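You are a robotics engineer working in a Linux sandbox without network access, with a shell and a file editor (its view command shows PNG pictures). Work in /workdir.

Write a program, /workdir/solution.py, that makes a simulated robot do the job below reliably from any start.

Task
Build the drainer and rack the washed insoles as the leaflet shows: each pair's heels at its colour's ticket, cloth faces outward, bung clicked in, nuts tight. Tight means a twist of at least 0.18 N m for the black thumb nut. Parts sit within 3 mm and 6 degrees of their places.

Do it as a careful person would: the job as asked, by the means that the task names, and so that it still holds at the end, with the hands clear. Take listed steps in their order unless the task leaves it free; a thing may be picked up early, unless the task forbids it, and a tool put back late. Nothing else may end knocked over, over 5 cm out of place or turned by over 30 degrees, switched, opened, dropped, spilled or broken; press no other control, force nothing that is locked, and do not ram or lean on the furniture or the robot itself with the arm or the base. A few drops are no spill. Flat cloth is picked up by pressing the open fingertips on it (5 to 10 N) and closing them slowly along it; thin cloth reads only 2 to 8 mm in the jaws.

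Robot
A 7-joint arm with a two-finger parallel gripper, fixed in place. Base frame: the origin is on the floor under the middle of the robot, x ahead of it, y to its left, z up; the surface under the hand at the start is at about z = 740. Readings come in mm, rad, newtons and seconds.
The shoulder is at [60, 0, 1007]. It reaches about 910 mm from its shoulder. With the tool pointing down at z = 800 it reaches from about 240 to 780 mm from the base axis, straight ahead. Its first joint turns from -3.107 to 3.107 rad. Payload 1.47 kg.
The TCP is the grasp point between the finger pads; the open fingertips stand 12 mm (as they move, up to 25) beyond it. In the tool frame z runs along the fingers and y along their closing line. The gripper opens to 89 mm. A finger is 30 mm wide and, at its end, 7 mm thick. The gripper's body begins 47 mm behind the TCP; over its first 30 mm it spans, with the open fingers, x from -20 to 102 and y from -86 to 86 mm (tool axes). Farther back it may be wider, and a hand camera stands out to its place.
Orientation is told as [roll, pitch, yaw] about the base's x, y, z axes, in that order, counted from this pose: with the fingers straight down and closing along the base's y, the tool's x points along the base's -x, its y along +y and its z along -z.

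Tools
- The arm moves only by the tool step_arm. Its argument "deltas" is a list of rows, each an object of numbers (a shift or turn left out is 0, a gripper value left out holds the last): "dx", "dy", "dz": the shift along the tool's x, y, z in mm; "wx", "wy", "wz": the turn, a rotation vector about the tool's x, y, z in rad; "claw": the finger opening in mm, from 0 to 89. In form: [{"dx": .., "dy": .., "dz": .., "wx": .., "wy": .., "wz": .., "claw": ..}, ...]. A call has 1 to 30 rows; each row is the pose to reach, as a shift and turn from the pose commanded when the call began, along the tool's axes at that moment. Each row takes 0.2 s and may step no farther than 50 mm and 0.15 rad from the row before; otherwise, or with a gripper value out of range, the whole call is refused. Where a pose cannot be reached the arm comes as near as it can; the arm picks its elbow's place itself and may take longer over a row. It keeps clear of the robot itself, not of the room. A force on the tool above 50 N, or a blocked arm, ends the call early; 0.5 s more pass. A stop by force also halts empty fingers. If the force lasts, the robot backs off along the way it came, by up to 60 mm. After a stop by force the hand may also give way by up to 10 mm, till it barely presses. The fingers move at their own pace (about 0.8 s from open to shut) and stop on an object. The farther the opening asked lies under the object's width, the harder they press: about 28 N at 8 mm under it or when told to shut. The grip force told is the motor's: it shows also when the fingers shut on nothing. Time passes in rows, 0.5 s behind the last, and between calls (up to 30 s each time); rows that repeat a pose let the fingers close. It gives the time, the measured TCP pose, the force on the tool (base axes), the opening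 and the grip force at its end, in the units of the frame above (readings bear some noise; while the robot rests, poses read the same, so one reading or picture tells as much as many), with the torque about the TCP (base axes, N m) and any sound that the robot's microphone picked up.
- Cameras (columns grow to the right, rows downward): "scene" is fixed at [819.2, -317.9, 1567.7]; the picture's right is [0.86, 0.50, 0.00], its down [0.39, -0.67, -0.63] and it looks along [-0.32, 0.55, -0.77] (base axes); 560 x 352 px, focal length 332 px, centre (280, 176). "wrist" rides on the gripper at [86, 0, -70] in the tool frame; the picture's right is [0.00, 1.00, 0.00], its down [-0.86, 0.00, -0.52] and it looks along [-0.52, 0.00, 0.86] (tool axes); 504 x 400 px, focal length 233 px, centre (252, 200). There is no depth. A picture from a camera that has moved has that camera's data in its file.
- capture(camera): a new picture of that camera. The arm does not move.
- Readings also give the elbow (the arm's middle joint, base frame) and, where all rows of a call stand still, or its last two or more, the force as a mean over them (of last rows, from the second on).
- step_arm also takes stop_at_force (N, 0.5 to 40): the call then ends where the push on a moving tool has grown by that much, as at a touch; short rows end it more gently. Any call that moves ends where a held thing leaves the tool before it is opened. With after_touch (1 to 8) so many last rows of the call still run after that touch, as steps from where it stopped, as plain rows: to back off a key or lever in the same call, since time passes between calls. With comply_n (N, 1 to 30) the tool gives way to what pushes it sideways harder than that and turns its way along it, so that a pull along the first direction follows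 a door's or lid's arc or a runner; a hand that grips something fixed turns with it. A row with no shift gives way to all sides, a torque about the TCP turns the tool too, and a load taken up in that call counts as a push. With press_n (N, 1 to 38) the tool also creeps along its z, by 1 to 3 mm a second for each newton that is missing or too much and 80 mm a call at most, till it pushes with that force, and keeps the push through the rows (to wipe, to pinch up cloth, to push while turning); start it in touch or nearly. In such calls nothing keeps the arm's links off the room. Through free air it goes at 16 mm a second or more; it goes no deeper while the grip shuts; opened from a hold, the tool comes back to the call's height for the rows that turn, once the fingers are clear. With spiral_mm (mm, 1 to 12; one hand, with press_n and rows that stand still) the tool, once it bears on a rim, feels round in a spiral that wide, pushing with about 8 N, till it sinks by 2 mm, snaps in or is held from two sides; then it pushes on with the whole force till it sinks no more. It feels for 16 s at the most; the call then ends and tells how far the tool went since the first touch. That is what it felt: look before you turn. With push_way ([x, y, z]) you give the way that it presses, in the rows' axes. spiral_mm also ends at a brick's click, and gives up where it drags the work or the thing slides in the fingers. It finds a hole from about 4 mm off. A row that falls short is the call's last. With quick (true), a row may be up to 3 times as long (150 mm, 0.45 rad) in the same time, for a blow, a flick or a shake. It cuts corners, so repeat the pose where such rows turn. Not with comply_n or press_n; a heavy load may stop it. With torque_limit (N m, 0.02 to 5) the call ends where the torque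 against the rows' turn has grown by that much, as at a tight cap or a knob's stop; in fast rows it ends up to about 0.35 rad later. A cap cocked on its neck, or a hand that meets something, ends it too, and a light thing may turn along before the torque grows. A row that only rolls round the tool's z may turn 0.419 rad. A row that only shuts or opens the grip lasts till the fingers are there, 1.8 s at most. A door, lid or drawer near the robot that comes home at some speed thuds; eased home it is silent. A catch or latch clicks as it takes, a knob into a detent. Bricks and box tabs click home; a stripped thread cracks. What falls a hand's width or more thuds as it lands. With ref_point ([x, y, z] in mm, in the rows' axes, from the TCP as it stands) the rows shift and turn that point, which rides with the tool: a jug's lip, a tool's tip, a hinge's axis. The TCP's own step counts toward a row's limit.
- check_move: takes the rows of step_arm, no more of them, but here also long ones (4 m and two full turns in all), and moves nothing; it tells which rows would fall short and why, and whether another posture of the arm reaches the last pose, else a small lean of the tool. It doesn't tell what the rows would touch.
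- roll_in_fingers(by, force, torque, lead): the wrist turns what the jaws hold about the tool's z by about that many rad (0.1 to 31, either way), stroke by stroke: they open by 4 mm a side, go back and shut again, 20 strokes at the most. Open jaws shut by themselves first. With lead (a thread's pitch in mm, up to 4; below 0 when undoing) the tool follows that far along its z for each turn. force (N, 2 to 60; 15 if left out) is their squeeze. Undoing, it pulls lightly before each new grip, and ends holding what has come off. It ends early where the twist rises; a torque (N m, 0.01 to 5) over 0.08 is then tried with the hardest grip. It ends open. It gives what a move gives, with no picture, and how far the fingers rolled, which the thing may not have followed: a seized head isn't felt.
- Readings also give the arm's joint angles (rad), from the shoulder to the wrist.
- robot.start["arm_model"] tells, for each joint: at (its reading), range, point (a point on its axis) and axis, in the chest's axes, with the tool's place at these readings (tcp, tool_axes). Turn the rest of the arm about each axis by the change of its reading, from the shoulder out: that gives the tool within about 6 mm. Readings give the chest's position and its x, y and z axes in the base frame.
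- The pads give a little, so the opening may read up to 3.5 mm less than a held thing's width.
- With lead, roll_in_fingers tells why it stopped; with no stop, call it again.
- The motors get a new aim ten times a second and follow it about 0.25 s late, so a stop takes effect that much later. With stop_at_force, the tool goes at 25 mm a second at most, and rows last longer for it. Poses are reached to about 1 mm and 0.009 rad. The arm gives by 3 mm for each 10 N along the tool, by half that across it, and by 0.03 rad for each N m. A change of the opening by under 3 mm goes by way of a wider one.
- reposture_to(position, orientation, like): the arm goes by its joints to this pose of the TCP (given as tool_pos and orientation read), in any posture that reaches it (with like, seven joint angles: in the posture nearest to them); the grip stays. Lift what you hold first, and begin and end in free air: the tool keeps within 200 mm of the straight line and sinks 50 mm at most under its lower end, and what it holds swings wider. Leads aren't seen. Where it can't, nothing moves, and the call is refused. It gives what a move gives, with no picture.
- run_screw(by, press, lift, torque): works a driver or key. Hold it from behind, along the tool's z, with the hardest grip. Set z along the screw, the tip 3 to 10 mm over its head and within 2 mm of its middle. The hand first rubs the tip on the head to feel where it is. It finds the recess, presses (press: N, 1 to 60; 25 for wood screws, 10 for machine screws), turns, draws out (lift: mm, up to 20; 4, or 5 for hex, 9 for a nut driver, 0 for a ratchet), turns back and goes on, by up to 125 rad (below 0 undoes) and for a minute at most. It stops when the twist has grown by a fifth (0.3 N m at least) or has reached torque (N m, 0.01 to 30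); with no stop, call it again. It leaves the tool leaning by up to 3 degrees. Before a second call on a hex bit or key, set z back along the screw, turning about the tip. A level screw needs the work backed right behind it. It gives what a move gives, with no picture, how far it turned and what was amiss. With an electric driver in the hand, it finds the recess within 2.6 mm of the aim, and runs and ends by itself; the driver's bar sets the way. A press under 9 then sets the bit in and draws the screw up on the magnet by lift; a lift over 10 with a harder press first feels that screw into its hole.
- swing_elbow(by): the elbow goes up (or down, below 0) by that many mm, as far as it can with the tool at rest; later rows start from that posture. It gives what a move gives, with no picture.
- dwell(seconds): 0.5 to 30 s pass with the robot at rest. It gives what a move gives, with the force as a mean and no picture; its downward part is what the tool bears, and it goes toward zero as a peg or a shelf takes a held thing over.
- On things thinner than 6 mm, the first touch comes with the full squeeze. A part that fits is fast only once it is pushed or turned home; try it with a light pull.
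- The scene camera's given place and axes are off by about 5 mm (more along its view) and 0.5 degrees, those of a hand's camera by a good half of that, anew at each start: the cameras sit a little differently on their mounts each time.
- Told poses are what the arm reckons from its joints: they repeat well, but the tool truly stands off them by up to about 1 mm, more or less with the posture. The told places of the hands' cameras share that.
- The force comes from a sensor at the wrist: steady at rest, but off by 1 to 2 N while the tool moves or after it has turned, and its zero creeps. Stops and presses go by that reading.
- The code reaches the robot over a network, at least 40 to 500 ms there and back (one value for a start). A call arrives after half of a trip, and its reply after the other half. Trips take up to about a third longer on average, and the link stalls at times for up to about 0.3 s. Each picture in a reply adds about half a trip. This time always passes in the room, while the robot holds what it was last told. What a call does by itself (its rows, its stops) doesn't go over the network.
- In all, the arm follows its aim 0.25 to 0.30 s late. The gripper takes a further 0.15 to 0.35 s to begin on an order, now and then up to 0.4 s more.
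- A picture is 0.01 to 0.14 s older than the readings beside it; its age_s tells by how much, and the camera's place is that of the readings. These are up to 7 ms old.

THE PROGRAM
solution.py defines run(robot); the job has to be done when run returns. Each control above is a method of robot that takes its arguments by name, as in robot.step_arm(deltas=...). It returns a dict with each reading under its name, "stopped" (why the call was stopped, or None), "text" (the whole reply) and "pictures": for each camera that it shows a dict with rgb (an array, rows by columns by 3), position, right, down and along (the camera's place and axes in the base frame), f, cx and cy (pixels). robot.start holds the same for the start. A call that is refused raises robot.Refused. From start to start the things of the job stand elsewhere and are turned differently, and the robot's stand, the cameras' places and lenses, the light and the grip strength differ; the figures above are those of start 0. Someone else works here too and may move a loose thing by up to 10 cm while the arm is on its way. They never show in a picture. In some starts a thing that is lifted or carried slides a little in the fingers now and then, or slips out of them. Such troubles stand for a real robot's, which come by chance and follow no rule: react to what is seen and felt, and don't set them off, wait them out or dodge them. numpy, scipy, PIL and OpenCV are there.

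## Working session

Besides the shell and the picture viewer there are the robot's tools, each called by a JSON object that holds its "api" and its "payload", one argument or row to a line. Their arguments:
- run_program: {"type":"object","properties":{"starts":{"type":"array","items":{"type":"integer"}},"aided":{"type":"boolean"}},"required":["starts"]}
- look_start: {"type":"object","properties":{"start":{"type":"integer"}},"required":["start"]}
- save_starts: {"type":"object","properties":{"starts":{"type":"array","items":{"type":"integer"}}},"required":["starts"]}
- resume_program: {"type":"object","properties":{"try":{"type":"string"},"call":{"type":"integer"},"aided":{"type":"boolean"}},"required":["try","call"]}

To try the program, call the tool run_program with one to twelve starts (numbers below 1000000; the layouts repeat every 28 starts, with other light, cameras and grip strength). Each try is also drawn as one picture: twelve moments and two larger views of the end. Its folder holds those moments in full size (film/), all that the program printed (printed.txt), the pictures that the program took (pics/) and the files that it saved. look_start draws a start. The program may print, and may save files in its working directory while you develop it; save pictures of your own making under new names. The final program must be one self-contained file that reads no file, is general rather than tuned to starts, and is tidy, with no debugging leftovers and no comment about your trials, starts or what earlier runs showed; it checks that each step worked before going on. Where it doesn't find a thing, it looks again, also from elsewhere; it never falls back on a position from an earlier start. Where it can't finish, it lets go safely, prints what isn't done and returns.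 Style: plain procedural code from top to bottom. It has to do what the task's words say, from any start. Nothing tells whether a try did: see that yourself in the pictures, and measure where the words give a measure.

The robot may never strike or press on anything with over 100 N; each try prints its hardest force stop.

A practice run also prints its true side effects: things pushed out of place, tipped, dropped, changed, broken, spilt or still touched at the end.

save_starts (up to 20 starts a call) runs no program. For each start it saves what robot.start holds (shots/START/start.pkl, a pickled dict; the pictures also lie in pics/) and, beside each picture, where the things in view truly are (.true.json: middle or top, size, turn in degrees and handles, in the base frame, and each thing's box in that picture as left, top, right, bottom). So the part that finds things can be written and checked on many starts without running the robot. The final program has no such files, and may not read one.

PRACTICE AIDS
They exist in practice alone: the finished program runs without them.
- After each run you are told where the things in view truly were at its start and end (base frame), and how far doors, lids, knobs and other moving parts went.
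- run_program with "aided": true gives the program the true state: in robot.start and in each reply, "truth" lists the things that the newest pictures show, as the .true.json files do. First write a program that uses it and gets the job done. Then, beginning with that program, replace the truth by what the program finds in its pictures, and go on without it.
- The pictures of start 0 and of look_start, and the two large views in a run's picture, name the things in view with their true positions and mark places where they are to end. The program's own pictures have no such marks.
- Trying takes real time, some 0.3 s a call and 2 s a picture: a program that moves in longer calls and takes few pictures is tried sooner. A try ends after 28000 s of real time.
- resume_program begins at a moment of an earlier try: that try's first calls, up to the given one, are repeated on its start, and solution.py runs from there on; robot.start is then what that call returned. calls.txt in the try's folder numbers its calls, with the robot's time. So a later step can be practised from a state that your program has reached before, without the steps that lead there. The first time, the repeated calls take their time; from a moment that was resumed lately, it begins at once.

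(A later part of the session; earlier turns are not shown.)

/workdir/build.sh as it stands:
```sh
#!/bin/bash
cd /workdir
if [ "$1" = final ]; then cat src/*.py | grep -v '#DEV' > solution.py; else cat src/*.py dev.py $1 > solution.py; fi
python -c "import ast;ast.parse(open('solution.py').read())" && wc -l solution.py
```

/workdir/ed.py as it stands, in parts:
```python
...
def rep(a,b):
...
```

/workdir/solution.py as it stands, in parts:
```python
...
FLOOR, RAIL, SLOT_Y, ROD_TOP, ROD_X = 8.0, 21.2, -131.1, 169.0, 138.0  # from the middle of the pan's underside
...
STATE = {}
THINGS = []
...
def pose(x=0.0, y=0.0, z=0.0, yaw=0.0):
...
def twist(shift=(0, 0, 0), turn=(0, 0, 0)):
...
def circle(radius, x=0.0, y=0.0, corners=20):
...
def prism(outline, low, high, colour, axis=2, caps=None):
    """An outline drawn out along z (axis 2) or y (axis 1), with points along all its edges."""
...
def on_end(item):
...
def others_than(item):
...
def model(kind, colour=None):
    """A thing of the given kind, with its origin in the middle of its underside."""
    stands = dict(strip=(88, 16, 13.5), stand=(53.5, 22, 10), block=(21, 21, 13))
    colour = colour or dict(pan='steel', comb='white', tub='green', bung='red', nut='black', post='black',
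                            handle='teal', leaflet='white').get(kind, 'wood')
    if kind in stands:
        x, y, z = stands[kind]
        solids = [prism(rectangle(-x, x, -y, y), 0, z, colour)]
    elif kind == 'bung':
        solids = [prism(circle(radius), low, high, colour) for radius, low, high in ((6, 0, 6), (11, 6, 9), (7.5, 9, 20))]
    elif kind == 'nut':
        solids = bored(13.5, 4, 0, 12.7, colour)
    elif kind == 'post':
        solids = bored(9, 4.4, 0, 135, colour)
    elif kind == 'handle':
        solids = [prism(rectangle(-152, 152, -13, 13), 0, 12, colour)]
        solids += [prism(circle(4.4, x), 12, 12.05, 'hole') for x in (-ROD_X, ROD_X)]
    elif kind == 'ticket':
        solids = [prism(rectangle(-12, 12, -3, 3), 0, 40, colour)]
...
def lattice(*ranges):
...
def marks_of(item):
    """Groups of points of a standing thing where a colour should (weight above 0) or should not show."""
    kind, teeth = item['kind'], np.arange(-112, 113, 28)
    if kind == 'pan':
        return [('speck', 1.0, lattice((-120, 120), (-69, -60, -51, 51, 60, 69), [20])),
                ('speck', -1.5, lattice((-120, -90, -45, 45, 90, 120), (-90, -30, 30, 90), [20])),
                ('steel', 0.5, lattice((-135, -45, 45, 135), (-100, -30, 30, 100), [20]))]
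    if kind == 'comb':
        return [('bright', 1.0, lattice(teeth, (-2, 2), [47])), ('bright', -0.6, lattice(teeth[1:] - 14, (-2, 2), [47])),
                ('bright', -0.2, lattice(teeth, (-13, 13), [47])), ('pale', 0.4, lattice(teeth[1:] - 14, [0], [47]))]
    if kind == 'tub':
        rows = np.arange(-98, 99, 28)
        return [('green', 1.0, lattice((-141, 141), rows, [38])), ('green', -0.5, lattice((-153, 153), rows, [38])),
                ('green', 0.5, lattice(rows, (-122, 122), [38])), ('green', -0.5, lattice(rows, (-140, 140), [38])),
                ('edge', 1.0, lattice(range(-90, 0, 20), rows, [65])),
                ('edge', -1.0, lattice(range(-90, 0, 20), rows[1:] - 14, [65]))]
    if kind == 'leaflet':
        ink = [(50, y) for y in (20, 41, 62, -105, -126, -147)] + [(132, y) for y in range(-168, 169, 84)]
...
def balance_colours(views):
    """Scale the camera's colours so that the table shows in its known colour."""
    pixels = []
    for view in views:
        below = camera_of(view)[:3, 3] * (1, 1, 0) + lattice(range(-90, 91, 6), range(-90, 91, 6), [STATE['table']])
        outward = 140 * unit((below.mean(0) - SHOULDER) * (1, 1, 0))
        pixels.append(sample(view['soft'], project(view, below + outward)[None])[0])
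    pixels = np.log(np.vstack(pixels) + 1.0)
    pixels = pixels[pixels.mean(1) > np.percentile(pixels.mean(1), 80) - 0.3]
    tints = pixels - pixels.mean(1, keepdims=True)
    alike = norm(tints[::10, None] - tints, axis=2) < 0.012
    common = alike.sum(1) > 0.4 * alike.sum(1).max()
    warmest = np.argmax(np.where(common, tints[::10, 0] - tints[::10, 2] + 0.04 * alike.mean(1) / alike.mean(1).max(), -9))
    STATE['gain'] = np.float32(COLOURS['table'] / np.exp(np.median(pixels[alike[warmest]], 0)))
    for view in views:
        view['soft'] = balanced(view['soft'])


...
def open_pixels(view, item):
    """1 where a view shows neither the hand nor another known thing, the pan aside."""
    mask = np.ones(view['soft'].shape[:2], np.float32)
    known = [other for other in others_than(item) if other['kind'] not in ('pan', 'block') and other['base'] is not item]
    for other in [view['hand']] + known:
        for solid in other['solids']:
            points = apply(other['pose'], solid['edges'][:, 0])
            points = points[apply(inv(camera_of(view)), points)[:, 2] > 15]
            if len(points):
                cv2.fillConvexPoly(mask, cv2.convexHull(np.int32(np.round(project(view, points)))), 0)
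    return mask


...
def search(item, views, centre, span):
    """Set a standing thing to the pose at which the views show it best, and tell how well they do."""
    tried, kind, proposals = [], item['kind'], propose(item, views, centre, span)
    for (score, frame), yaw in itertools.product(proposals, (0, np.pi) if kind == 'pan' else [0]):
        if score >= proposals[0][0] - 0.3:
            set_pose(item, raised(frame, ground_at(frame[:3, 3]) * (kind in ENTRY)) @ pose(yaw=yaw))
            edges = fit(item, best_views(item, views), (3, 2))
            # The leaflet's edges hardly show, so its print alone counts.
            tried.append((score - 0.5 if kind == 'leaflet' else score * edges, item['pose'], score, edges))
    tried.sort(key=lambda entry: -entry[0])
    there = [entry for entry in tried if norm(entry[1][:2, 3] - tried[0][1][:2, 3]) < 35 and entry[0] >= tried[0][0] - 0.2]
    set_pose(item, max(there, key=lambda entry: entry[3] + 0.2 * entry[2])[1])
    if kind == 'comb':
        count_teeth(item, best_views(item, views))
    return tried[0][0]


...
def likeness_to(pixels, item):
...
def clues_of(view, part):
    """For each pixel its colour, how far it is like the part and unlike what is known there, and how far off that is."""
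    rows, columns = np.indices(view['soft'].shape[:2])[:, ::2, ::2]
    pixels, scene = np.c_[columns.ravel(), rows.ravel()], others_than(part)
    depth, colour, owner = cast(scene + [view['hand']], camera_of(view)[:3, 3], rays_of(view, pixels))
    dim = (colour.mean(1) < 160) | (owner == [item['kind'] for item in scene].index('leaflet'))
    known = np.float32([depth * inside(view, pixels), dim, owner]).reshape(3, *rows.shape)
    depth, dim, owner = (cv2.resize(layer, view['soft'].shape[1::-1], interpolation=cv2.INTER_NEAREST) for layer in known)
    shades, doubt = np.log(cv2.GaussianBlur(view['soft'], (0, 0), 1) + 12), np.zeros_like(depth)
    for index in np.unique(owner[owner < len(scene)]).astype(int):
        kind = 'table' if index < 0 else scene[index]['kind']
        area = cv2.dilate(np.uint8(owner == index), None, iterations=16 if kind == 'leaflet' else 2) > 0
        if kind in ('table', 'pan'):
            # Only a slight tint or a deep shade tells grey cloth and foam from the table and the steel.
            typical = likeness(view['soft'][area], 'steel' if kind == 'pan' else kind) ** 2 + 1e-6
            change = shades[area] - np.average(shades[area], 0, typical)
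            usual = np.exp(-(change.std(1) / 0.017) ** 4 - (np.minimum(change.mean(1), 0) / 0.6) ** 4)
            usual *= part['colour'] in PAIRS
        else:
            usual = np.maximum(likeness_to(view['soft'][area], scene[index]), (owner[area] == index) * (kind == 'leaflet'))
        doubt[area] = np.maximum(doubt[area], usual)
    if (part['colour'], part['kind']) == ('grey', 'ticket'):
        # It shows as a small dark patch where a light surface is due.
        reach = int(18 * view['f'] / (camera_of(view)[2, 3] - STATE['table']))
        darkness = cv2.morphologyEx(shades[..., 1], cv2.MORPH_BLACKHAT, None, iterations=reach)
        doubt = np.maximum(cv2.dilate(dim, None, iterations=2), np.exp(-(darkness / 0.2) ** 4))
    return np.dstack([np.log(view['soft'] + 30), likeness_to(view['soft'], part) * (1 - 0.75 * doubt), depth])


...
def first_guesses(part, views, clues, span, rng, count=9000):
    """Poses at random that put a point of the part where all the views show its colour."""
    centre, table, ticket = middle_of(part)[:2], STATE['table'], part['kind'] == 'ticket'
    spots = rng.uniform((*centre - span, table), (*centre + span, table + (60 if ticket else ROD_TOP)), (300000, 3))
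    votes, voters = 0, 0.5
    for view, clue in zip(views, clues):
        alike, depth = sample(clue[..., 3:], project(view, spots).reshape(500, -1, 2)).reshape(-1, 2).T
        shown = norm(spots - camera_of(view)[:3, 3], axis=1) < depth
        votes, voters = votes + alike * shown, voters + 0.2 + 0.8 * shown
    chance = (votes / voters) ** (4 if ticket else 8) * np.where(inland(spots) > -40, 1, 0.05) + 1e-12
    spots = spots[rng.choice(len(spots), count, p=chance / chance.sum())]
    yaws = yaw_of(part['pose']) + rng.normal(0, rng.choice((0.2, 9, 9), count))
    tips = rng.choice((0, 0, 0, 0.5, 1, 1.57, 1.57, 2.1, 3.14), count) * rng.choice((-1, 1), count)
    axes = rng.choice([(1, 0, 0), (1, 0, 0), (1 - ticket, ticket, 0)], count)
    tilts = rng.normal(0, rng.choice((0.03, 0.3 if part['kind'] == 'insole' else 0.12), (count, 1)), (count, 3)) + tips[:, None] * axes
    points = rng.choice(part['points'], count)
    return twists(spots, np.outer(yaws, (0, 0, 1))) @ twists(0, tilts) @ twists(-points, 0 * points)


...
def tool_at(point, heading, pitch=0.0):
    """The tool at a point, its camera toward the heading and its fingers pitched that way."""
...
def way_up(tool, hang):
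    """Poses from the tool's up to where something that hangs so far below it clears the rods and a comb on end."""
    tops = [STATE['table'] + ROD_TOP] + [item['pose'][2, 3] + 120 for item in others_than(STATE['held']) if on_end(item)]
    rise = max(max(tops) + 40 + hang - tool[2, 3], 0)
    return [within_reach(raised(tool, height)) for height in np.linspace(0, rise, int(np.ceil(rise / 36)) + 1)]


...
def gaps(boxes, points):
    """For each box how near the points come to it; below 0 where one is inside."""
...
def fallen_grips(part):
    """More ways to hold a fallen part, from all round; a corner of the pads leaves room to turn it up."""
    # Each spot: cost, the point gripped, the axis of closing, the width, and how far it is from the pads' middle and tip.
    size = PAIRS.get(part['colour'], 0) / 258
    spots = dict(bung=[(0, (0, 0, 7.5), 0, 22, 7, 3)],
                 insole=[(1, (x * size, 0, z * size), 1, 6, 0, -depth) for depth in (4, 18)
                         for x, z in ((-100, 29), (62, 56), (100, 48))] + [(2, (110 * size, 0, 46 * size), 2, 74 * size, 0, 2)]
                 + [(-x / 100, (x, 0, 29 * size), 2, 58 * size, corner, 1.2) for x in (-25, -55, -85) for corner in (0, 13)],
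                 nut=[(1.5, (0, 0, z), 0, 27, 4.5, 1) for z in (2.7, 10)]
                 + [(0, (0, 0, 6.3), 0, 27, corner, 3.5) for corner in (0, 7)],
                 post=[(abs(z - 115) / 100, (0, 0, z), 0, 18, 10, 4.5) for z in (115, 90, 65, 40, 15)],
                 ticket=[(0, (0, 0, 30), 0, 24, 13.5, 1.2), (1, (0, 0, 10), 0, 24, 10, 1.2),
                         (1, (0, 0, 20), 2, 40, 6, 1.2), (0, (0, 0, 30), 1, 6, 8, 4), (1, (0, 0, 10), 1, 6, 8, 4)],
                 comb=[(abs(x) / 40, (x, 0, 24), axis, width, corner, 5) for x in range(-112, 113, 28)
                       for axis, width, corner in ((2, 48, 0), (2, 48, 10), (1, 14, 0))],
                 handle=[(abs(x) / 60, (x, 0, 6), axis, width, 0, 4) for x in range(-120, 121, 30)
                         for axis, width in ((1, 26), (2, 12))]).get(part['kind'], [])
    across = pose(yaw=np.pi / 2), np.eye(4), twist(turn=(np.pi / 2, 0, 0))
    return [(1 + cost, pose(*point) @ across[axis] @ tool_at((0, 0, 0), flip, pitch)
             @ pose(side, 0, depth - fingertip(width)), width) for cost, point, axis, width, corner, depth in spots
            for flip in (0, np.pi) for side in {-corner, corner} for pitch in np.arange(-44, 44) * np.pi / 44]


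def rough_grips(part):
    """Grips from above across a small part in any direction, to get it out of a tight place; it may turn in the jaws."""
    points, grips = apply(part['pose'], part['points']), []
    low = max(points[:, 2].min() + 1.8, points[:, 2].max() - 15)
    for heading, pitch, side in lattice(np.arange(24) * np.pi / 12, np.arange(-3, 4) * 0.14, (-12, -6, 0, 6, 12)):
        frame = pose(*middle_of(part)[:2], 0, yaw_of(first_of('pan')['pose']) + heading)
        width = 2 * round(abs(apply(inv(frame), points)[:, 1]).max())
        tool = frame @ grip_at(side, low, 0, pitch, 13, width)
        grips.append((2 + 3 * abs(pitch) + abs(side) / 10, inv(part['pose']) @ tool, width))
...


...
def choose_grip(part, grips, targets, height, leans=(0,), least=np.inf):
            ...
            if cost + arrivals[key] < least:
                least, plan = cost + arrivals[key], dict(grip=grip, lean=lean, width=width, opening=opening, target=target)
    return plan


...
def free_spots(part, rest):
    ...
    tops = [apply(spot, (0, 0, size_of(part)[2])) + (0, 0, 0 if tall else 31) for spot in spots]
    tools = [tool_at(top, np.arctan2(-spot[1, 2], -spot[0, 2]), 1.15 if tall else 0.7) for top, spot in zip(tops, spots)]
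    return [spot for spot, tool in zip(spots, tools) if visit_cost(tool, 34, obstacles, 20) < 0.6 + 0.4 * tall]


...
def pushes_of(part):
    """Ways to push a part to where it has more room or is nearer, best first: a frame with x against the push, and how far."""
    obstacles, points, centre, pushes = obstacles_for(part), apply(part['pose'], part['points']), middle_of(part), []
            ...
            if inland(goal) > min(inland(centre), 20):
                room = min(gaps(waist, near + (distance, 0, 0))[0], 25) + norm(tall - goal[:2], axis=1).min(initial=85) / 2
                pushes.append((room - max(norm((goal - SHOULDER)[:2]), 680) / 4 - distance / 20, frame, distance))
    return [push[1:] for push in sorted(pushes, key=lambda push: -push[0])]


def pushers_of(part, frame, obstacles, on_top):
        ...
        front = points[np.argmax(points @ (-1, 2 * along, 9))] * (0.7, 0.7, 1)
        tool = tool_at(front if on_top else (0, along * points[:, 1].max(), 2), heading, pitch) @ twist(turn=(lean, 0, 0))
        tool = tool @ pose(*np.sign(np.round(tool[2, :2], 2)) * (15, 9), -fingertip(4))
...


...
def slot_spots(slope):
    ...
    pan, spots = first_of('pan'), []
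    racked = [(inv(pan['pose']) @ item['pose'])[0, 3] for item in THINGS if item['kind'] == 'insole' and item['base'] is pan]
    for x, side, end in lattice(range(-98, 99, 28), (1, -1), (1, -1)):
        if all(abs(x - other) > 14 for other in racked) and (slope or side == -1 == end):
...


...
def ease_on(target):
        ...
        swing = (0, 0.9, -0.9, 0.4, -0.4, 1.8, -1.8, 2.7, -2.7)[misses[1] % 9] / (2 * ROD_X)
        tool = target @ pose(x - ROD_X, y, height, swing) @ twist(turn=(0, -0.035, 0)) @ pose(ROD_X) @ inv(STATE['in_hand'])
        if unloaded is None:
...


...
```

```bash
cd /workdir && cp -r src src_040pre && cat > w1.py <<'EOF'
from ed import *
rep("""        solids = [prism(circle(radius), low, high, colour) for radius, low, high in ((6, 0, 6), (11, 6, 9), (7.5, 9, 20))]""",
"""        solids = [prism(circle(radius), low, high, colour)
                  for radius, low, high in ((6, 0, 6), (11, 6, 9), (7.5, 9, 20))]""")
rep("""        return [('bright', 1.0, lattice(teeth, (-2, 2), [47])), ('bright', -0.6, lattice(teeth[1:] - 14, (-2, 2), [47])),
                ('bright', -0.2, lattice(teeth, (-13, 13), [47])), ('pale', 0.4, lattice(teeth[1:] - 14, [0], [47]))]""",
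"""        slots = teeth[1:] - 14
        return [('bright', 1.0, lattice(teeth, (-2, 2), [47])), ('bright', -0.6, lattice(slots, (-2, 2), [47])),
                ('bright', -0.2, lattice(teeth, (-13, 13), [47])), ('pale', 0.4, lattice(slots, [0], [47]))]""")
rep("""    warmest = np.argmax(np.where(common, tints[::10, 0] - tints[::10, 2] + 0.04 * alike.mean(1) / alike.mean(1).max(), -9))""",
"""    warmth = tints[::10, 0] - tints[::10, 2] + 0.04 * alike.mean(1) / alike.mean(1).max()
    warmest = np.argmax(np.where(common, warmth, -9))""")
rep("""    known = [other for other in others_than(item) if other['kind'] not in ('pan', 'block') and other['base'] is not item]""",
"""    known = [other for other in others_than(item)
             if other['kind'] not in ('pan', 'block') and other['base'] is not item]""")
rep("""    there = [entry for entry in tried if norm(entry[1][:2, 3] - tried[0][1][:2, 3]) < 35 and entry[0] >= tried[0][0] - 0.2]""",
"""    there = [entry for entry in tried
             if norm(entry[1][:2, 3] - tried[0][1][:2, 3]) < 35 and entry[0] >= tried[0][0] - 0.2]""")
rep('''    """For each pixel its colour, how far it is like the part and unlike what is known there, and how far off that is."""''',
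'''    """For each pixel: its colour, how far it is like the part and unlike what is known there, and its depth."""''')
rep("""    depth, dim, owner = (cv2.resize(layer, view['soft'].shape[1::-1], interpolation=cv2.INTER_NEAREST) for layer in known)""",
"""    depth, dim, owner = (cv2.resize(layer, view['soft'].shape[1::-1], interpolation=cv2.INTER_NEAREST)
                         for layer in known)""")
rep("""            usual = np.maximum(likeness_to(view['soft'][area], scene[index]), (owner[area] == index) * (kind == 'leaflet'))""",
"""            printed = (owner[area] == index) * (kind == 'leaflet')
            usual = np.maximum(likeness_to(view['soft'][area], scene[index]), printed)""")
rep("""    tilts = rng.normal(0, rng.choice((0.03, 0.3 if part['kind'] == 'insole' else 0.12), (count, 1)), (count, 3)) + tips[:, None] * axes""",
"""    askew = rng.choice((0.03, 0.3 if part['kind'] == 'insole' else 0.12), (count, 1))
    tilts = rng.normal(0, askew, (count, 3)) + tips[:, None] * axes""")
rep("""    tops = [STATE['table'] + ROD_TOP] + [item['pose'][2, 3] + 120 for item in others_than(STATE['held']) if on_end(item)]
    rise = max(max(tops) + 40 + hang - tool[2, 3], 0)""",
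"""    tops = [item['pose'][2, 3] + 120 for item in others_than(STATE['held']) if on_end(item)]
    rise = max(max(tops + [STATE['table'] + ROD_TOP]) + 40 + hang - tool[2, 3], 0)""")
rep("""    # Each spot: cost, the point gripped, the axis of closing, the width, and how far it is from the pads' middle and tip.""",
"""    # Each spot: cost, point gripped, axis of closing, width, and how far it is from the pads' middle and tip.""")
rep("""                         for x, z in ((-100, 29), (62, 56), (100, 48))] + [(2, (110 * size, 0, 46 * size), 2, 74 * size, 0, 2)]
                 + [(-x / 100, (x, 0, 29 * size), 2, 58 * size, corner, 1.2) for x in (-25, -55, -85) for corner in (0, 13)],""",
"""                         for x, z in ((-100, 29), (62, 56), (100, 48))]
                 + [(2, (110 * size, 0, 46 * size), 2, 74 * size, 0, 2)]
                 + [(-x / 100, (x, 0, 29 * size), 2, 58 * size, corner, 1.2)
                    for x in (-25, -55, -85) for corner in (0, 13)],""")
rep('''    """Grips from above across a small part in any direction, to get it out of a tight place; it may turn in the jaws."""''',
'''    """Grips from above across a small part, any way round, to get it out of a tight place; it may turn in them."""''')
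rep("""                least, plan = cost + arrivals[key], dict(grip=grip, lean=lean, width=width, opening=opening, target=target)""",
"""                least = cost + arrivals[key]
                plan = dict(grip=grip, lean=lean, width=width, opening=opening, target=target)""")
rep("""    tools = [tool_at(top, np.arctan2(-spot[1, 2], -spot[0, 2]), 1.15 if tall else 0.7) for top, spot in zip(tops, spots)]""",
"""    tools = [tool_at(top, np.arctan2(-spot[1, 2], -spot[0, 2]), 1.15 if tall else 0.7)
             for top, spot in zip(tops, spots)]""")
rep('''    """Ways to push a part to where it has more room or is nearer, best first: a frame with x against the push, and how far."""''',
'''    """Pushes that give a part more room or bring it nearer, best first: a frame with x against each, and how far."""''')
rep("""                room = min(gaps(waist, near + (distance, 0, 0))[0], 25) + norm(tall - goal[:2], axis=1).min(initial=85) / 2""",
"""                room = min(gaps(waist, near + (distance, 0, 0))[0], 25)
                room += norm(tall - goal[:2], axis=1).min(initial=85) / 2""")
rep("""        tool = tool_at(front if on_top else (0, along * points[:, 1].max(), 2), heading, pitch) @ twist(turn=(lean, 0, 0))""",
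"""        tip = front if on_top else (0, along * points[:, 1].max(), 2)
        tool = tool_at(tip, heading, pitch) @ twist(turn=(lean, 0, 0))""")
rep("""    racked = [(inv(pan['pose']) @ item['pose'])[0, 3] for item in THINGS if item['kind'] == 'insole' and item['base'] is pan]""",
"""    racked = [(inv(pan['pose']) @ item['pose'])[0, 3] for item in THINGS
              if item['kind'] == 'insole' and item['base'] is pan]""")
rep("""        tool = target @ pose(x - ROD_X, y, height, swing) @ twist(turn=(0, -0.035, 0)) @ pose(ROD_X) @ inv(STATE['in_hand'])""",
"""        slanted = pose(x - ROD_X, y, height, swing) @ twist(turn=(0, -0.035, 0)) @ pose(ROD_X)
        tool = target @ slanted @ inv(STATE['in_hand'])""")
EOF
python w1.py && ./build.sh final && python lint.py && sed -n 1,420p solution.py
```

```text
1959 solution.py
long []
dev [] triple blank 0
"""Build the insole drainer and rack the insoles as the leaflet shows.

Every thing is a set of prisms with a pose (a 4 x 4 frame, in mm). Things are found by their colours in
the wrist camera's pictures and placed exactly by their edges. Each part is looked at again before it is
gripped and before it is set in, is felt home, and is looked at once more afterwards.
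"""
import functools
import itertools

import cv2
import numpy as np
from numpy.linalg import inv, norm
from scipy.ndimage import maximum_filter1d
from scipy.optimize import linear_sum_assignment
from scipy.spatial.transform import Rotation

SHOULDER = np.array([60.0, 0.0, 1007.0])
MAST = 1.75  # the bearing beyond which the folded arm would meet the robot's own mast
DOWN = np.diag([1.0, -1.0, -1.0, 1.0])
COLOURS = dict(table=(195, 190, 165), steel=(196, 199, 194), black=(56, 56, 53), hole=(20, 20, 18),
               slot=(85, 85, 82), white=(232, 237, 227), red=(169, 57, 48), teal=(59, 131, 121),
               wood=(183, 150, 103), green=(22, 84, 55), foam=(105, 102, 88), grey=(120, 117, 108),
               blue=(75, 110, 162), orange=(197, 117, 63), purple=(113, 87, 140),
               sole=(151, 147, 127), lit_foam=(235, 238, 215), dim_white=(205, 212, 205), dim_teal=(58, 84, 72))
PAIRS = dict(grey=268, blue=258, orange=250, purple=240)  # lengths, in the leaflet's order from the left
SOLE = [(-100, 0), (-111, 2.2), (-120.5, 8.5), (-126.8, 18), (-129, 29), (-126.8, 40), (-120.5, 49.5), (-111, 55.8),
        (-100, 58), (-55, 58), (-15, 58), (10, 68), (38, 81), (62, 85), (85, 83), (105, 77), (120, 68),
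        (127, 59), (129, 50), (126, 39), (117, 26), (103, 13.5), (85, 4), (65, 0)]  # outline at length 258
SLOTS = (-84, -28, 28, 84)  # the tickets' places along the pan's rail
FLOOR, RAIL, SLOT_Y, ROD_TOP, ROD_X = 8.0, 21.2, -131.1, 169.0, 138.0  # from the middle of the pan's underside

# How far a fit may move a thing: shifts (mm) and turns (rad) along and about x, y and z.
ON_TABLE = (30, 30, 0.01, 1e-5, 1e-5, 0.3)
IN_SLOT = (5, 2, 0.01, 0.03, 1e-5, 0.03)
ACROSS_SLOT = (0.01, 2, 0.01, 0.03, 1e-5, 0.03)
UNROLLED = (10, 10, 10, 1e-5, 0.3, 0.3)
FREELY = (10, 10, 10, 0.3, 0.3, 0.3)

HOLLOW = dict(pan=(152, 144), tub=(143, 124))  # half lengths and widths
ROUND = ('bung', 'nut', 'post')
FREEING = dict(insole=90, post=80)  # how far a part goes straight up to come free
ENTRY = dict(bung=6, comb=21, ticket=11, insole=34, post=161, handle=26, nut=7)  # how far it goes into its seat
HOVER = dict(bung=20, comb=35, ticket=25, insole=80, post=175, handle=40, nut=21)  # how far over it the feeling begins
# How much too high the hand may stop when a part that slid in the fingers is home.
PLAY = dict(bung=13, comb=12, ticket=8, insole=75, post=12, handle=6, nut=4.5)
# The tilts about its x at which a fallen part comes to rest.
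TIPS = dict(bung=(0.876, 1.879, np.pi), **dict.fromkeys(('comb', 'ticket', 'post', 'handle', 'nut'), (np.pi / 2,)))
HALF_SPAN = dict(comb=115, handle=ROD_X, insole=60)  # from the middle of a long part to where it is seated
# Shifts at which to feel for a seat: mostly along the pads, since a part can slide only that way.
SHIFTS = sorted(itertools.product(np.arange(-5.6, 6), (0, 0.9, -0.9)), key=lambda xy: np.hypot(xy[0] - 0.5, 3 * xy[1]))
THREAD = 6.8  # mm of thread that a nut runs down, at 1 mm a turn
TIGHT = 0.22  # N m felt at the wrist: the 0.18 asked for and a margin
ATTEMPTS = 20  # at each part
SEEN = 0.3  # the share of its edges that must show for a thing to count as seen

STATE = {}
THINGS = []


# ---------------------------------------------------------------- poses and shapes

def pose(x=0.0, y=0.0, z=0.0, yaw=0.0):
    c, s = np.cos(yaw), np.sin(yaw)
    return np.array([[c, -s, 0, x], [s, c, 0, y], [0, 0, 1, z], [0, 0, 0, 1.0]])


def twist(shift=(0, 0, 0), turn=(0, 0, 0)):
    frame = np.eye(4)
    frame[:3, :3] = Rotation.from_rotvec(np.array(turn, float)).as_matrix()
    frame[:3, 3] = shift
    return frame


def apply(frame, points):
    return np.asarray(points, float) @ frame[:3, :3].T + frame[:3, 3]


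def raised(frame, height):
    return pose(z=height) @ frame


def turn_of(frame):
    return Rotation.from_matrix(frame[:3, :3]).as_rotvec()


def yaw_of(frame):
    return np.arctan2(frame[1, 0], frame[0, 0])


def unit(vectors):
    return vectors / np.maximum(norm(vectors, axis=-1, keepdims=True), 1e-9)


def rectangle(x0, x1, y0, y1):
    return [(x0, y0), (x1, y0), (x1, y1), (x0, y1)]


def circle(radius, x=0.0, y=0.0, corners=20):
    angles = np.arange(corners) * 2 * np.pi / corners
    return np.c_[x + radius * np.cos(angles), y + radius * np.sin(angles)]


def prism(outline, low, high, colour, axis=2, caps=None):
    """An outline drawn out along z (axis 2) or y (axis 1), with points along all its edges."""
    outline = np.array(outline, float)
    ahead = np.roll(outline, -1, 0)
    if np.sum(outline[:, 0] * ahead[:, 1] - outline[:, 1] * ahead[:, 0]) < 0:
        outline = outline[::-1]
    sides = np.roll(outline, -1, 0) - outline
    normals = unit(np.c_[sides[:, 1], -sides[:, 0], np.zeros(len(sides))])
    rows = []
    for i, (corner, side) in enumerate(zip(outline, sides)):
        count = int(norm(side) ** 0.7 / 1.9) + 1
        for part in (np.arange(count) + 0.5) / count:
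            rows.append([(*(corner + part * side), high), (*unit(side), 0), normals[i], (0, 0, 1)])
            if high - low > 0.5:
                rows.append([(*(corner + part * side), low), (*unit(side), 0), normals[i], (0, 0, -1)])
        count = int((high - low) ** 0.7 / 1.9 + 0.5)
        for part in (np.arange(count) + 0.5) / max(count, 1):
            rows.append([(*corner, low + part * (high - low)), (0, 0, 1), normals[i - 1], normals[i]])
    order = [0, 1, 2] if axis == 2 else [0, 2, 1]
    bounds = np.array([(*outline.min(0), low), (*outline.max(0), high)])
    return dict(outline=outline, sides=sides, order=order, bounds=bounds, edges=np.array(rows)[:, :, order],
                normals=np.vstack([normals, (0, 0, -1), (0, 0, 1)])[:, order],
                colours=np.array([COLOURS[colour]] * len(sides) + [COLOURS[caps or colour]] * 2, float),
                shades=np.array([0.35] * len(sides) + [0.55 if caps else 0.35] * 2))


def bored(radius, bore, low, high, colour):
    return [prism(circle(radius), low, high, colour), prism(circle(bore), high, high + 0.05, 'hole')]


def thing(kind, solids, frame, **more):
    edges = np.vstack([solid['edges'] for solid in solids])
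    return dict(kind=kind, solids=solids, pose=frame, edges=edges, points=edges[:, 0], **more)


def bounds_of(item):
    return np.array([item['points'].min(0), item['points'].max(0)])


def size_of(item):
    return np.ptp(item['points'], axis=0)


def middle_of(item):
    return apply(item['pose'], bounds_of(item).mean(0))


def on_end(item):
    return item['kind'] == 'comb' and abs(item['pose'][2, 0]) > 0.9


def others_than(item):
    return [other for other in THINGS if item is None or other['solids'] is not item['solids']]


def set_pose(item, frame):
    """Give a thing a new pose; what stands on it goes along."""
    for other in THINGS:
        if other['base'] is item:
            set_pose(other, frame @ inv(item['pose']) @ other['pose'])
    item['pose'] = frame


def cast(things, eye, rays):
    """For each ray the distance to the nearest surface, its shaded colour and the index of its thing."""
    depth = np.where(rays[:, 2] < -1e-3, (STATE['table'] - eye[2]) / np.minimum(rays[:, 2], -1e-3), 1e5) + 1.0
    colour = np.tile(np.array(COLOURS['table'], float), (len(rays), 1))
    owner = np.full(len(rays), -1)
    for index, item in enumerate(things):
        start, ways = apply(inv(item['pose']), eye), rays @ item['pose'][:3, :3] + 1e-9
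        for solid in item['solids']:
            origin, way = start[solid['order']], ways[:, solid['order']]
            first, second = (solid['bounds'][0] - origin) / way, (solid['bounds'][1] - origin) / way
            enter, leave = np.minimum(first, second), np.maximum(first, second)
            near = np.flatnonzero(np.maximum(enter.max(1), 0) < np.minimum(leave.min(1), depth))
            if not len(near):
                continue
            way, enter, leave = way[near], enter[near, 2:], leave[near, 2:]
            offset, sides = solid['outline'] - origin[:2], solid['sides']
            cross = way[:, :1] * sides[:, 1] - way[:, 1:2] * sides[:, 0] + 1e-15
            reach = (offset[:, 0] * sides[:, 1] - offset[:, 1] * sides[:, 0]) / cross
            part = (offset[:, 0] * way[:, 1:2] - offset[:, 1] * way[:, :1]) / cross
            crossed = (part >= 0) & (part < 1) & (reach > enter)
            hits = np.where(crossed & (reach < leave) & (reach > 0), reach, np.inf)
            on_cap = (crossed.sum(1) % 2 == 1) & (enter[:, 0] > 0)
            face = np.where(on_cap, len(sides) + (way[:, 2] < 0), hits.argmin(1))
            reach = np.where(on_cap, enter[:, 0], hits.min(1))
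            closer = reach < depth[near]
            near, face = near[closer], face[closer]
            upward = np.clip(solid['normals'][face] @ item['pose'][2, :3], 0, 1)
            depth[near], owner[near] = reach[closer], index
            colour[near] = solid['colours'][face] * (1 - solid['shades'][face] * (1 - upward))[:, None]
    return depth, colour, owner


# ---------------------------------------------------------------- the things of the job

def pan_solids():
    rim = [(152, -119), (152, 144.6), (-152, 144.6), (-152, -119), (-149.5, -119), (-149.5, 142.2), (149.5, 142.2),
           (149.5, -119)]
    bracket = [(110.2, -11.6), (123.7, -11.6), (123.7, 11.6), (110.2, 11.6), (110.2, 7.9), (120, 7.9), (120, -7.9),
               (110.2, -7.9)]
    solids = [prism(rectangle(-151, 151, -142, 143), 0, FLOOR, 'steel'), prism(rim, 0, 18.2, 'steel'),
              prism(rectangle(-151.6, 151.6, -142.6, -119), 0, RAIL, 'steel'), *bored(13, 6.4, FLOOR, 15, 'steel')]
    solids += [prism(rectangle(x - 12.4, x + 12.4, SLOT_Y - 3.3, SLOT_Y + 3.3), RAIL, RAIL + 0.05, 'slot')
               for x in SLOTS]
    for side in (-1, 1):
        solids += [prism(circle(3.9, side * ROD_X), FLOOR, 149, 'steel'),
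                   prism(circle(3.5, side * ROD_X), 149, ROD_TOP, 'steel')]
        solids += [prism([(side * x, y + row) for x, y in bracket], FLOOR, 28.8, 'black') for row in (-60, 60)]
    return solids


def comb_solids():
    outline = [(119, 48), (119, 0), (-119, 0), (-119, 48)]
    for x in np.arange(-98, 99, 28):
        outline += [(x - 8, 48), (x - 4, 42), (x - 4, 14), (x + 4, 14), (x + 4, 42), (x + 8, 48)]
    return [prism(outline, -7, 7, 'white', axis=1)]


def tub_solids():
    corner = circle(17, 126, 107, 12)[:4]
    rim = np.vstack([corner, corner[::-1] * (-1, 1), -corner, corner[::-1] * (1, -1), corner[:1]])
    return [prism(np.vstack([rim, rim[::-1] * 0.97]), 0, 40, 'green'), prism(rim[:-1] * 0.97, 0, 8, 'green')]


def model(kind, colour=None):
    """A thing of the given kind, with its origin in the middle of its underside."""
    stands = dict(strip=(88, 16, 13.5), stand=(53.5, 22, 10), block=(21, 21, 13))
    colour = colour or dict(pan='steel', comb='white', tub='green', bung='red', nut='black', post='black',
                            handle='teal', leaflet='white').get(kind, 'wood')
    if kind in stands:
        x, y, z = stands[kind]
        solids = [prism(rectangle(-x, x, -y, y), 0, z, colour)]
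    elif kind == 'bung':
        solids = [prism(circle(radius), low, high, colour)
                  for radius, low, high in ((6, 0, 6), (11, 6, 9), (7.5, 9, 20))]
    elif kind == 'nut':
        solids = bored(13.5, 4, 0, 12.7, colour)
    elif kind == 'post':
        solids = bored(9, 4.4, 0, 135, colour)
    elif kind == 'handle':
        solids = [prism(rectangle(-152, 152, -13, 13), 0, 12, colour)]
        solids += [prism(circle(4.4, x), 12, 12.05, 'hole') for x in (-ROD_X, ROD_X)]
    elif kind == 'ticket':
        solids = [prism(rectangle(-12, 12, -3, 3), 0, 40, colour)]
    elif kind == 'insole':
        solids = [prism(np.array(SOLE) * PAIRS[colour] / 258, -3, 3, colour, axis=1, caps='sole')]
    elif kind == 'leaflet':
        solids = [prism([(0, 0), (156, 271), (159, 269), (4, 0)], -218, 218, colour, axis=1)]
    else:
        solids = dict(pan=pan_solids, comb=comb_solids, tub=tub_solids)[kind]()
    item = thing(kind, solids, np.eye(4), colour=colour, base=None, turned=0.0, misses=(), fetched_from=())
    if kind in stands or kind == 'handle':
        item['points'] = np.vstack([item['points'] * (1, part, 1) for part in (1, 0.6, 0.2)])
    elif kind == 'leaflet':
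        item['points'] = lattice(range(0, 157, 6), range(-216, 217, 12), [0]) @ [[1, 0, 1.73], [0, 1, 0], [0, 0, 0]]
    return item


def lattice(*ranges):
    return np.array(list(itertools.product(*ranges)), float)


def marks_of(item):
    """Groups of points of a standing thing where a colour should (weight above 0) or should not show."""
    kind, teeth = item['kind'], np.arange(-112, 113, 28)
    if kind == 'pan':
        return [('speck', 1.0, lattice((-120, 120), (-69, -60, -51, 51, 60, 69), [20])),
                ('speck', -1.5, lattice((-120, -90, -45, 45, 90, 120), (-90, -30, 30, 90), [20])),
                ('steel', 0.5, lattice((-135, -45, 45, 135), (-100, -30, 30, 100), [20]))]
    if kind == 'comb':
        slots = teeth[1:] - 14
        return [('bright', 1.0, lattice(teeth, (-2, 2), [47])), ('bright', -0.6, lattice(slots, (-2, 2), [47])),
                ('bright', -0.2, lattice(teeth, (-13, 13), [47])), ('pale', 0.4, lattice(slots, [0], [47]))]
    if kind == 'tub':
        rows = np.arange(-98, 99, 28)
        return [('green', 1.0, lattice((-141, 141), rows, [38])), ('green', -0.5, lattice((-153, 153), rows, [38])),
                ('green', 0.5, lattice(rows, (-122, 122), [38])), ('green', -0.5, lattice(rows, (-140, 140), [38])),
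                ('edge', 1.0, lattice(range(-90, 0, 20), rows, [65])),
                ('edge', -1.0, lattice(range(-90, 0, 20), rows[1:] - 14, [65]))]
    if kind == 'leaflet':
        ink = [(50, y) for y in (20, 41, 62, -105, -126, -147)] + [(132, y) for y in range(-168, 169, 84)]
        paper = [(50, y) for y in (115, -30, -70, -180, -200)] + [(132, y) for y in range(-210, 211, 84)]
        return [('bright', weight, np.array([(up / 2, y, up * 0.866) for up, y in places]))
                for weight, places in ((-0.7, ink), (1.0, paper))]
    height = size_of(item)[2] * (0.7 if kind == 'bung' else 1.0)
    hull = cv2.approxPolyDP(cv2.convexHull(np.float32(item['points'][:, :2])), 1.0, True)[:, 0]
    corners = np.c_[hull, np.full(len(hull), height)]
    sides = np.roll(corners, -1, 0) - corners
    rim = np.vstack([corners + part * sides for part in (0.2, 0.5, 0.8)])
    outward = np.tile(unit(np.cross(sides, (0, 0, 1))), (3, 1))
    marks = [(item['colour'], 1.0, rim - 3.5 * outward), (item['colour'], -1.0, rim + 6 * outward)]
    if kind == 'stand':
        marks.append(('black', 0.5, lattice((-30, 30), [0], (70, 135))))
    return marks


# ---------------------------------------------------------------- fitting shapes to pictures

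def view_of(picture, tool, opening):
    """A picture of the wrist camera, with the hand that hides a part of it."""
    solids = [prism(rectangle(-40, 40, -60, 60), -150, -45, 'black')]
    for side in (-1, 1):
        inner, tip = side * (opening / 2 - 1), fingertip(opening)
        solids += [prism(rectangle(-17, 17, inner, inner + side * 19), -30, tip + 2, 'black'),
                   prism(rectangle(-21, 21, inner, inner + side * 50), -80, tip - 42, 'black')]
    return dict(hand=thing('hand', solids, tool), f=picture['f'], centre=np.array([picture['cx'], picture['cy']]) - 0.5,
                soft=cv2.GaussianBlur(balanced(picture['rgb']), (0, 0), 0.6))


def balanced(pixels):
    """Colours with the camera's cast taken out; glare stays white."""
    return np.float32(np.minimum(pixels * STATE['gain'], 255 * STATE['gain'].min()))


def fingertip(opening):
    """How far the fingertips stand beyond the TCP."""
    return float(np.interp(opening, (20, 40, 60, 89), (25.5, 24.3, 21, 12.5)))


def camera_of(view):
    return view['hand']['pose'] @ STATE['mount']


def project(view, points):
    local = apply(inv(camera_of(view)), points)
    return local[..., :2] / np.maximum(local[..., 2:], 1.0) * view['f'] + view['centre']


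def rays_of(view, pixels):
    flat = (np.asarray(pixels, float) - view['centre']) / view['f']
    return unit(np.c_[flat, np.ones(len(flat))]) @ camera_of(view)[:3, :3].T


def sample(image, pixels, how=cv2.INTER_LINEAR):
    pixels = np.float32(pixels)
    return cv2.remap(image, pixels[..., 0], pixels[..., 1], how, borderMode=cv2.BORDER_REPLICATE)


def inside(view, pixels):
    """Whether pixels lie in the picture, above the rows where the wrist may show."""
    return np.all((pixels > 4) & (pixels < np.array(view['soft'].shape[1::-1]) - (5, 35)), -1)


def seen_edges(view, item):
    """The edge points of a thing that a view should show: place, picture normal and change of colour."""
    frame, eye = item['pose'], camera_of(view)[:3, 3]
    point, tangent, face1, face2 = item['edges'].transpose(1, 0, 2)
    to_eye = apply(inv(frame), eye) - point
    front1, front2 = np.sum(face1 * to_eye, 1) > 0, np.sum(face2 * to_eye, 1) > 0
    pixel = project(view, apply(frame, point))
    keep = inside(view, pixel) & ((front1 != front2) | (front1 & (np.sum(face1 * face2, 1) < 0.87)))
    point, tangent, pixel, distance = point[keep], tangent[keep], pixel[keep], norm(to_eye[keep], axis=1)
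    along = unit(project(view, apply(frame, point + tangent)) - pixel)
    normal = np.c_[-along[:, 1], along[:, 0]]
    scene = [item] + others_than(item) + [view['hand']]
    depth, colour, owner = cast(scene, eye, rays_of(view, np.vstack([pixel + 0.8 * normal, pixel - 0.8 * normal])))
    depth, colour, owner = depth.reshape(2, -1), colour.reshape(2, -1, 3), owner.reshape(2, -1)
    direct = cast(scene, eye, rays_of(view, pixel))[0]
    change = colour[0] - colour[1]
    keep = (direct > distance - 1.0) & (norm(change, axis=1) > 6) & (owner == 0).any(0)
    keep &= ~((owner > 0) & (depth < distance - 4)).any(0)
    keep &= (owner != len(scene) - 1).all(0) | (norm(change, axis=1) > 60)
    return point[keep], normal[keep], change[keep]


def edge_strength(view, pixel, normal, change, steps):
    """How much the picture looks like the expected edge at the given steps along each normal."""
    places = pixel[:, None] + steps[:, None] * normal[:, None]
    ahead = sample(view['soft'], places + 0.7 * normal[:, None], cv2.INTER_CUBIC)
    behind = sample(view['soft'], places - 0.7 * normal[:, None], cv2.INTER_CUBIC)
    known = norm(change, axis=1) > 105
    strength = np.where(known[:, None], np.sum((ahead - behind) * unit(change)[:, None], 2),
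                        norm(ahead - behind, axis=2))
    return np.maximum(strength, 0) / (50 + (ahead + behind).mean((1, 2))[:, None] / 2)


def match_edges(view, frame, edges, reach):
    """For each edge point the step along its normal to the edge in the picture, and the trust in it."""
    point, normal, change = edges
    steps = np.arange(-reach - 0.5, reach + 0.6, 0.5)
    strength = edge_strength(view, project(view, apply(frame, point)), normal, change, steps)
    left, middle, right = strength[:, :-2], strength[:, 1:-1], strength[:, 2:]
    peaks = np.where((middle >= left) & (middle > right), middle, 0)
    best = np.argmax(peaks ** 0.7 * np.exp(-(steps[1:-1] / reach) ** 2), 1)
    left, middle, right, peak = (a[np.arange(len(best)), best] for a in (left, middle, right, peaks))
    step = steps[best + 1] + 0.25 * np.clip((right - left) / np.maximum(2 * middle - left - right, 1e-6), -1, 1)
    return step, peak ** 2 / (peak ** 2 + 0.1 ** 2)


def edge_rows(view, frame, point, normal):
    """How each edge point moves along its normal with a twist of the thing and of the camera."""
    relative = inv(camera_of(view)) @ frame
    local = apply(relative, point)
    slope = np.c_[normal, -np.sum(normal * local[:, :2], 1) / local[:, 2]] * view['f'] / local[:, 2:]
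    own = slope @ relative[:3, :3]
    return np.c_[own, np.cross(point, own)], -np.c_[slope, np.cross(local, slope)]


def fit(item, views, reaches, slack=ON_TABLE, axes=None, mount_slack=(1e-6,) * 6):
    """Move a thing within its slack (and the camera on its mount) till its edges lie on those in the views."""
    axes = pose(*item['pose'][:3, 3]) if axes is None else axes
    local, mount = inv(axes) @ item['pose'], STATE['mount']
    if item['kind'] in ROUND:
        slack = np.r_[slack[:3], np.where(abs(local[:3, 2]) > 0.99, 1e-5, slack[3:])]
    stiffness, moved = 0.5 / np.r_[slack, mount_slack] ** 2, np.zeros(12)
    for reach in reaches:
        edges = [seen_edges(view, item) for view in views]
        for _ in range(2):
            matrix, vector = np.diag(stiffness), -stiffness * moved
            for view, (point, normal, change) in zip(views, edges):
                if len(point):
                    step, trust = match_edges(view, item['pose'], (point, normal, change), reach)
                    weight = trust / (1 + (3 * step / reach) ** 2) * np.where(norm(change, axis=1) > 105, 1, 0.25)
                    rows = np.hstack(edge_rows(view, item['pose'] @ inv(local), apply(local, point), normal))
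                    matrix, vector = matrix + rows.T @ (rows * weight[:, None]), vector + rows.T @ (weight * step)
            moved += np.linalg.solve(matrix, vector)
```

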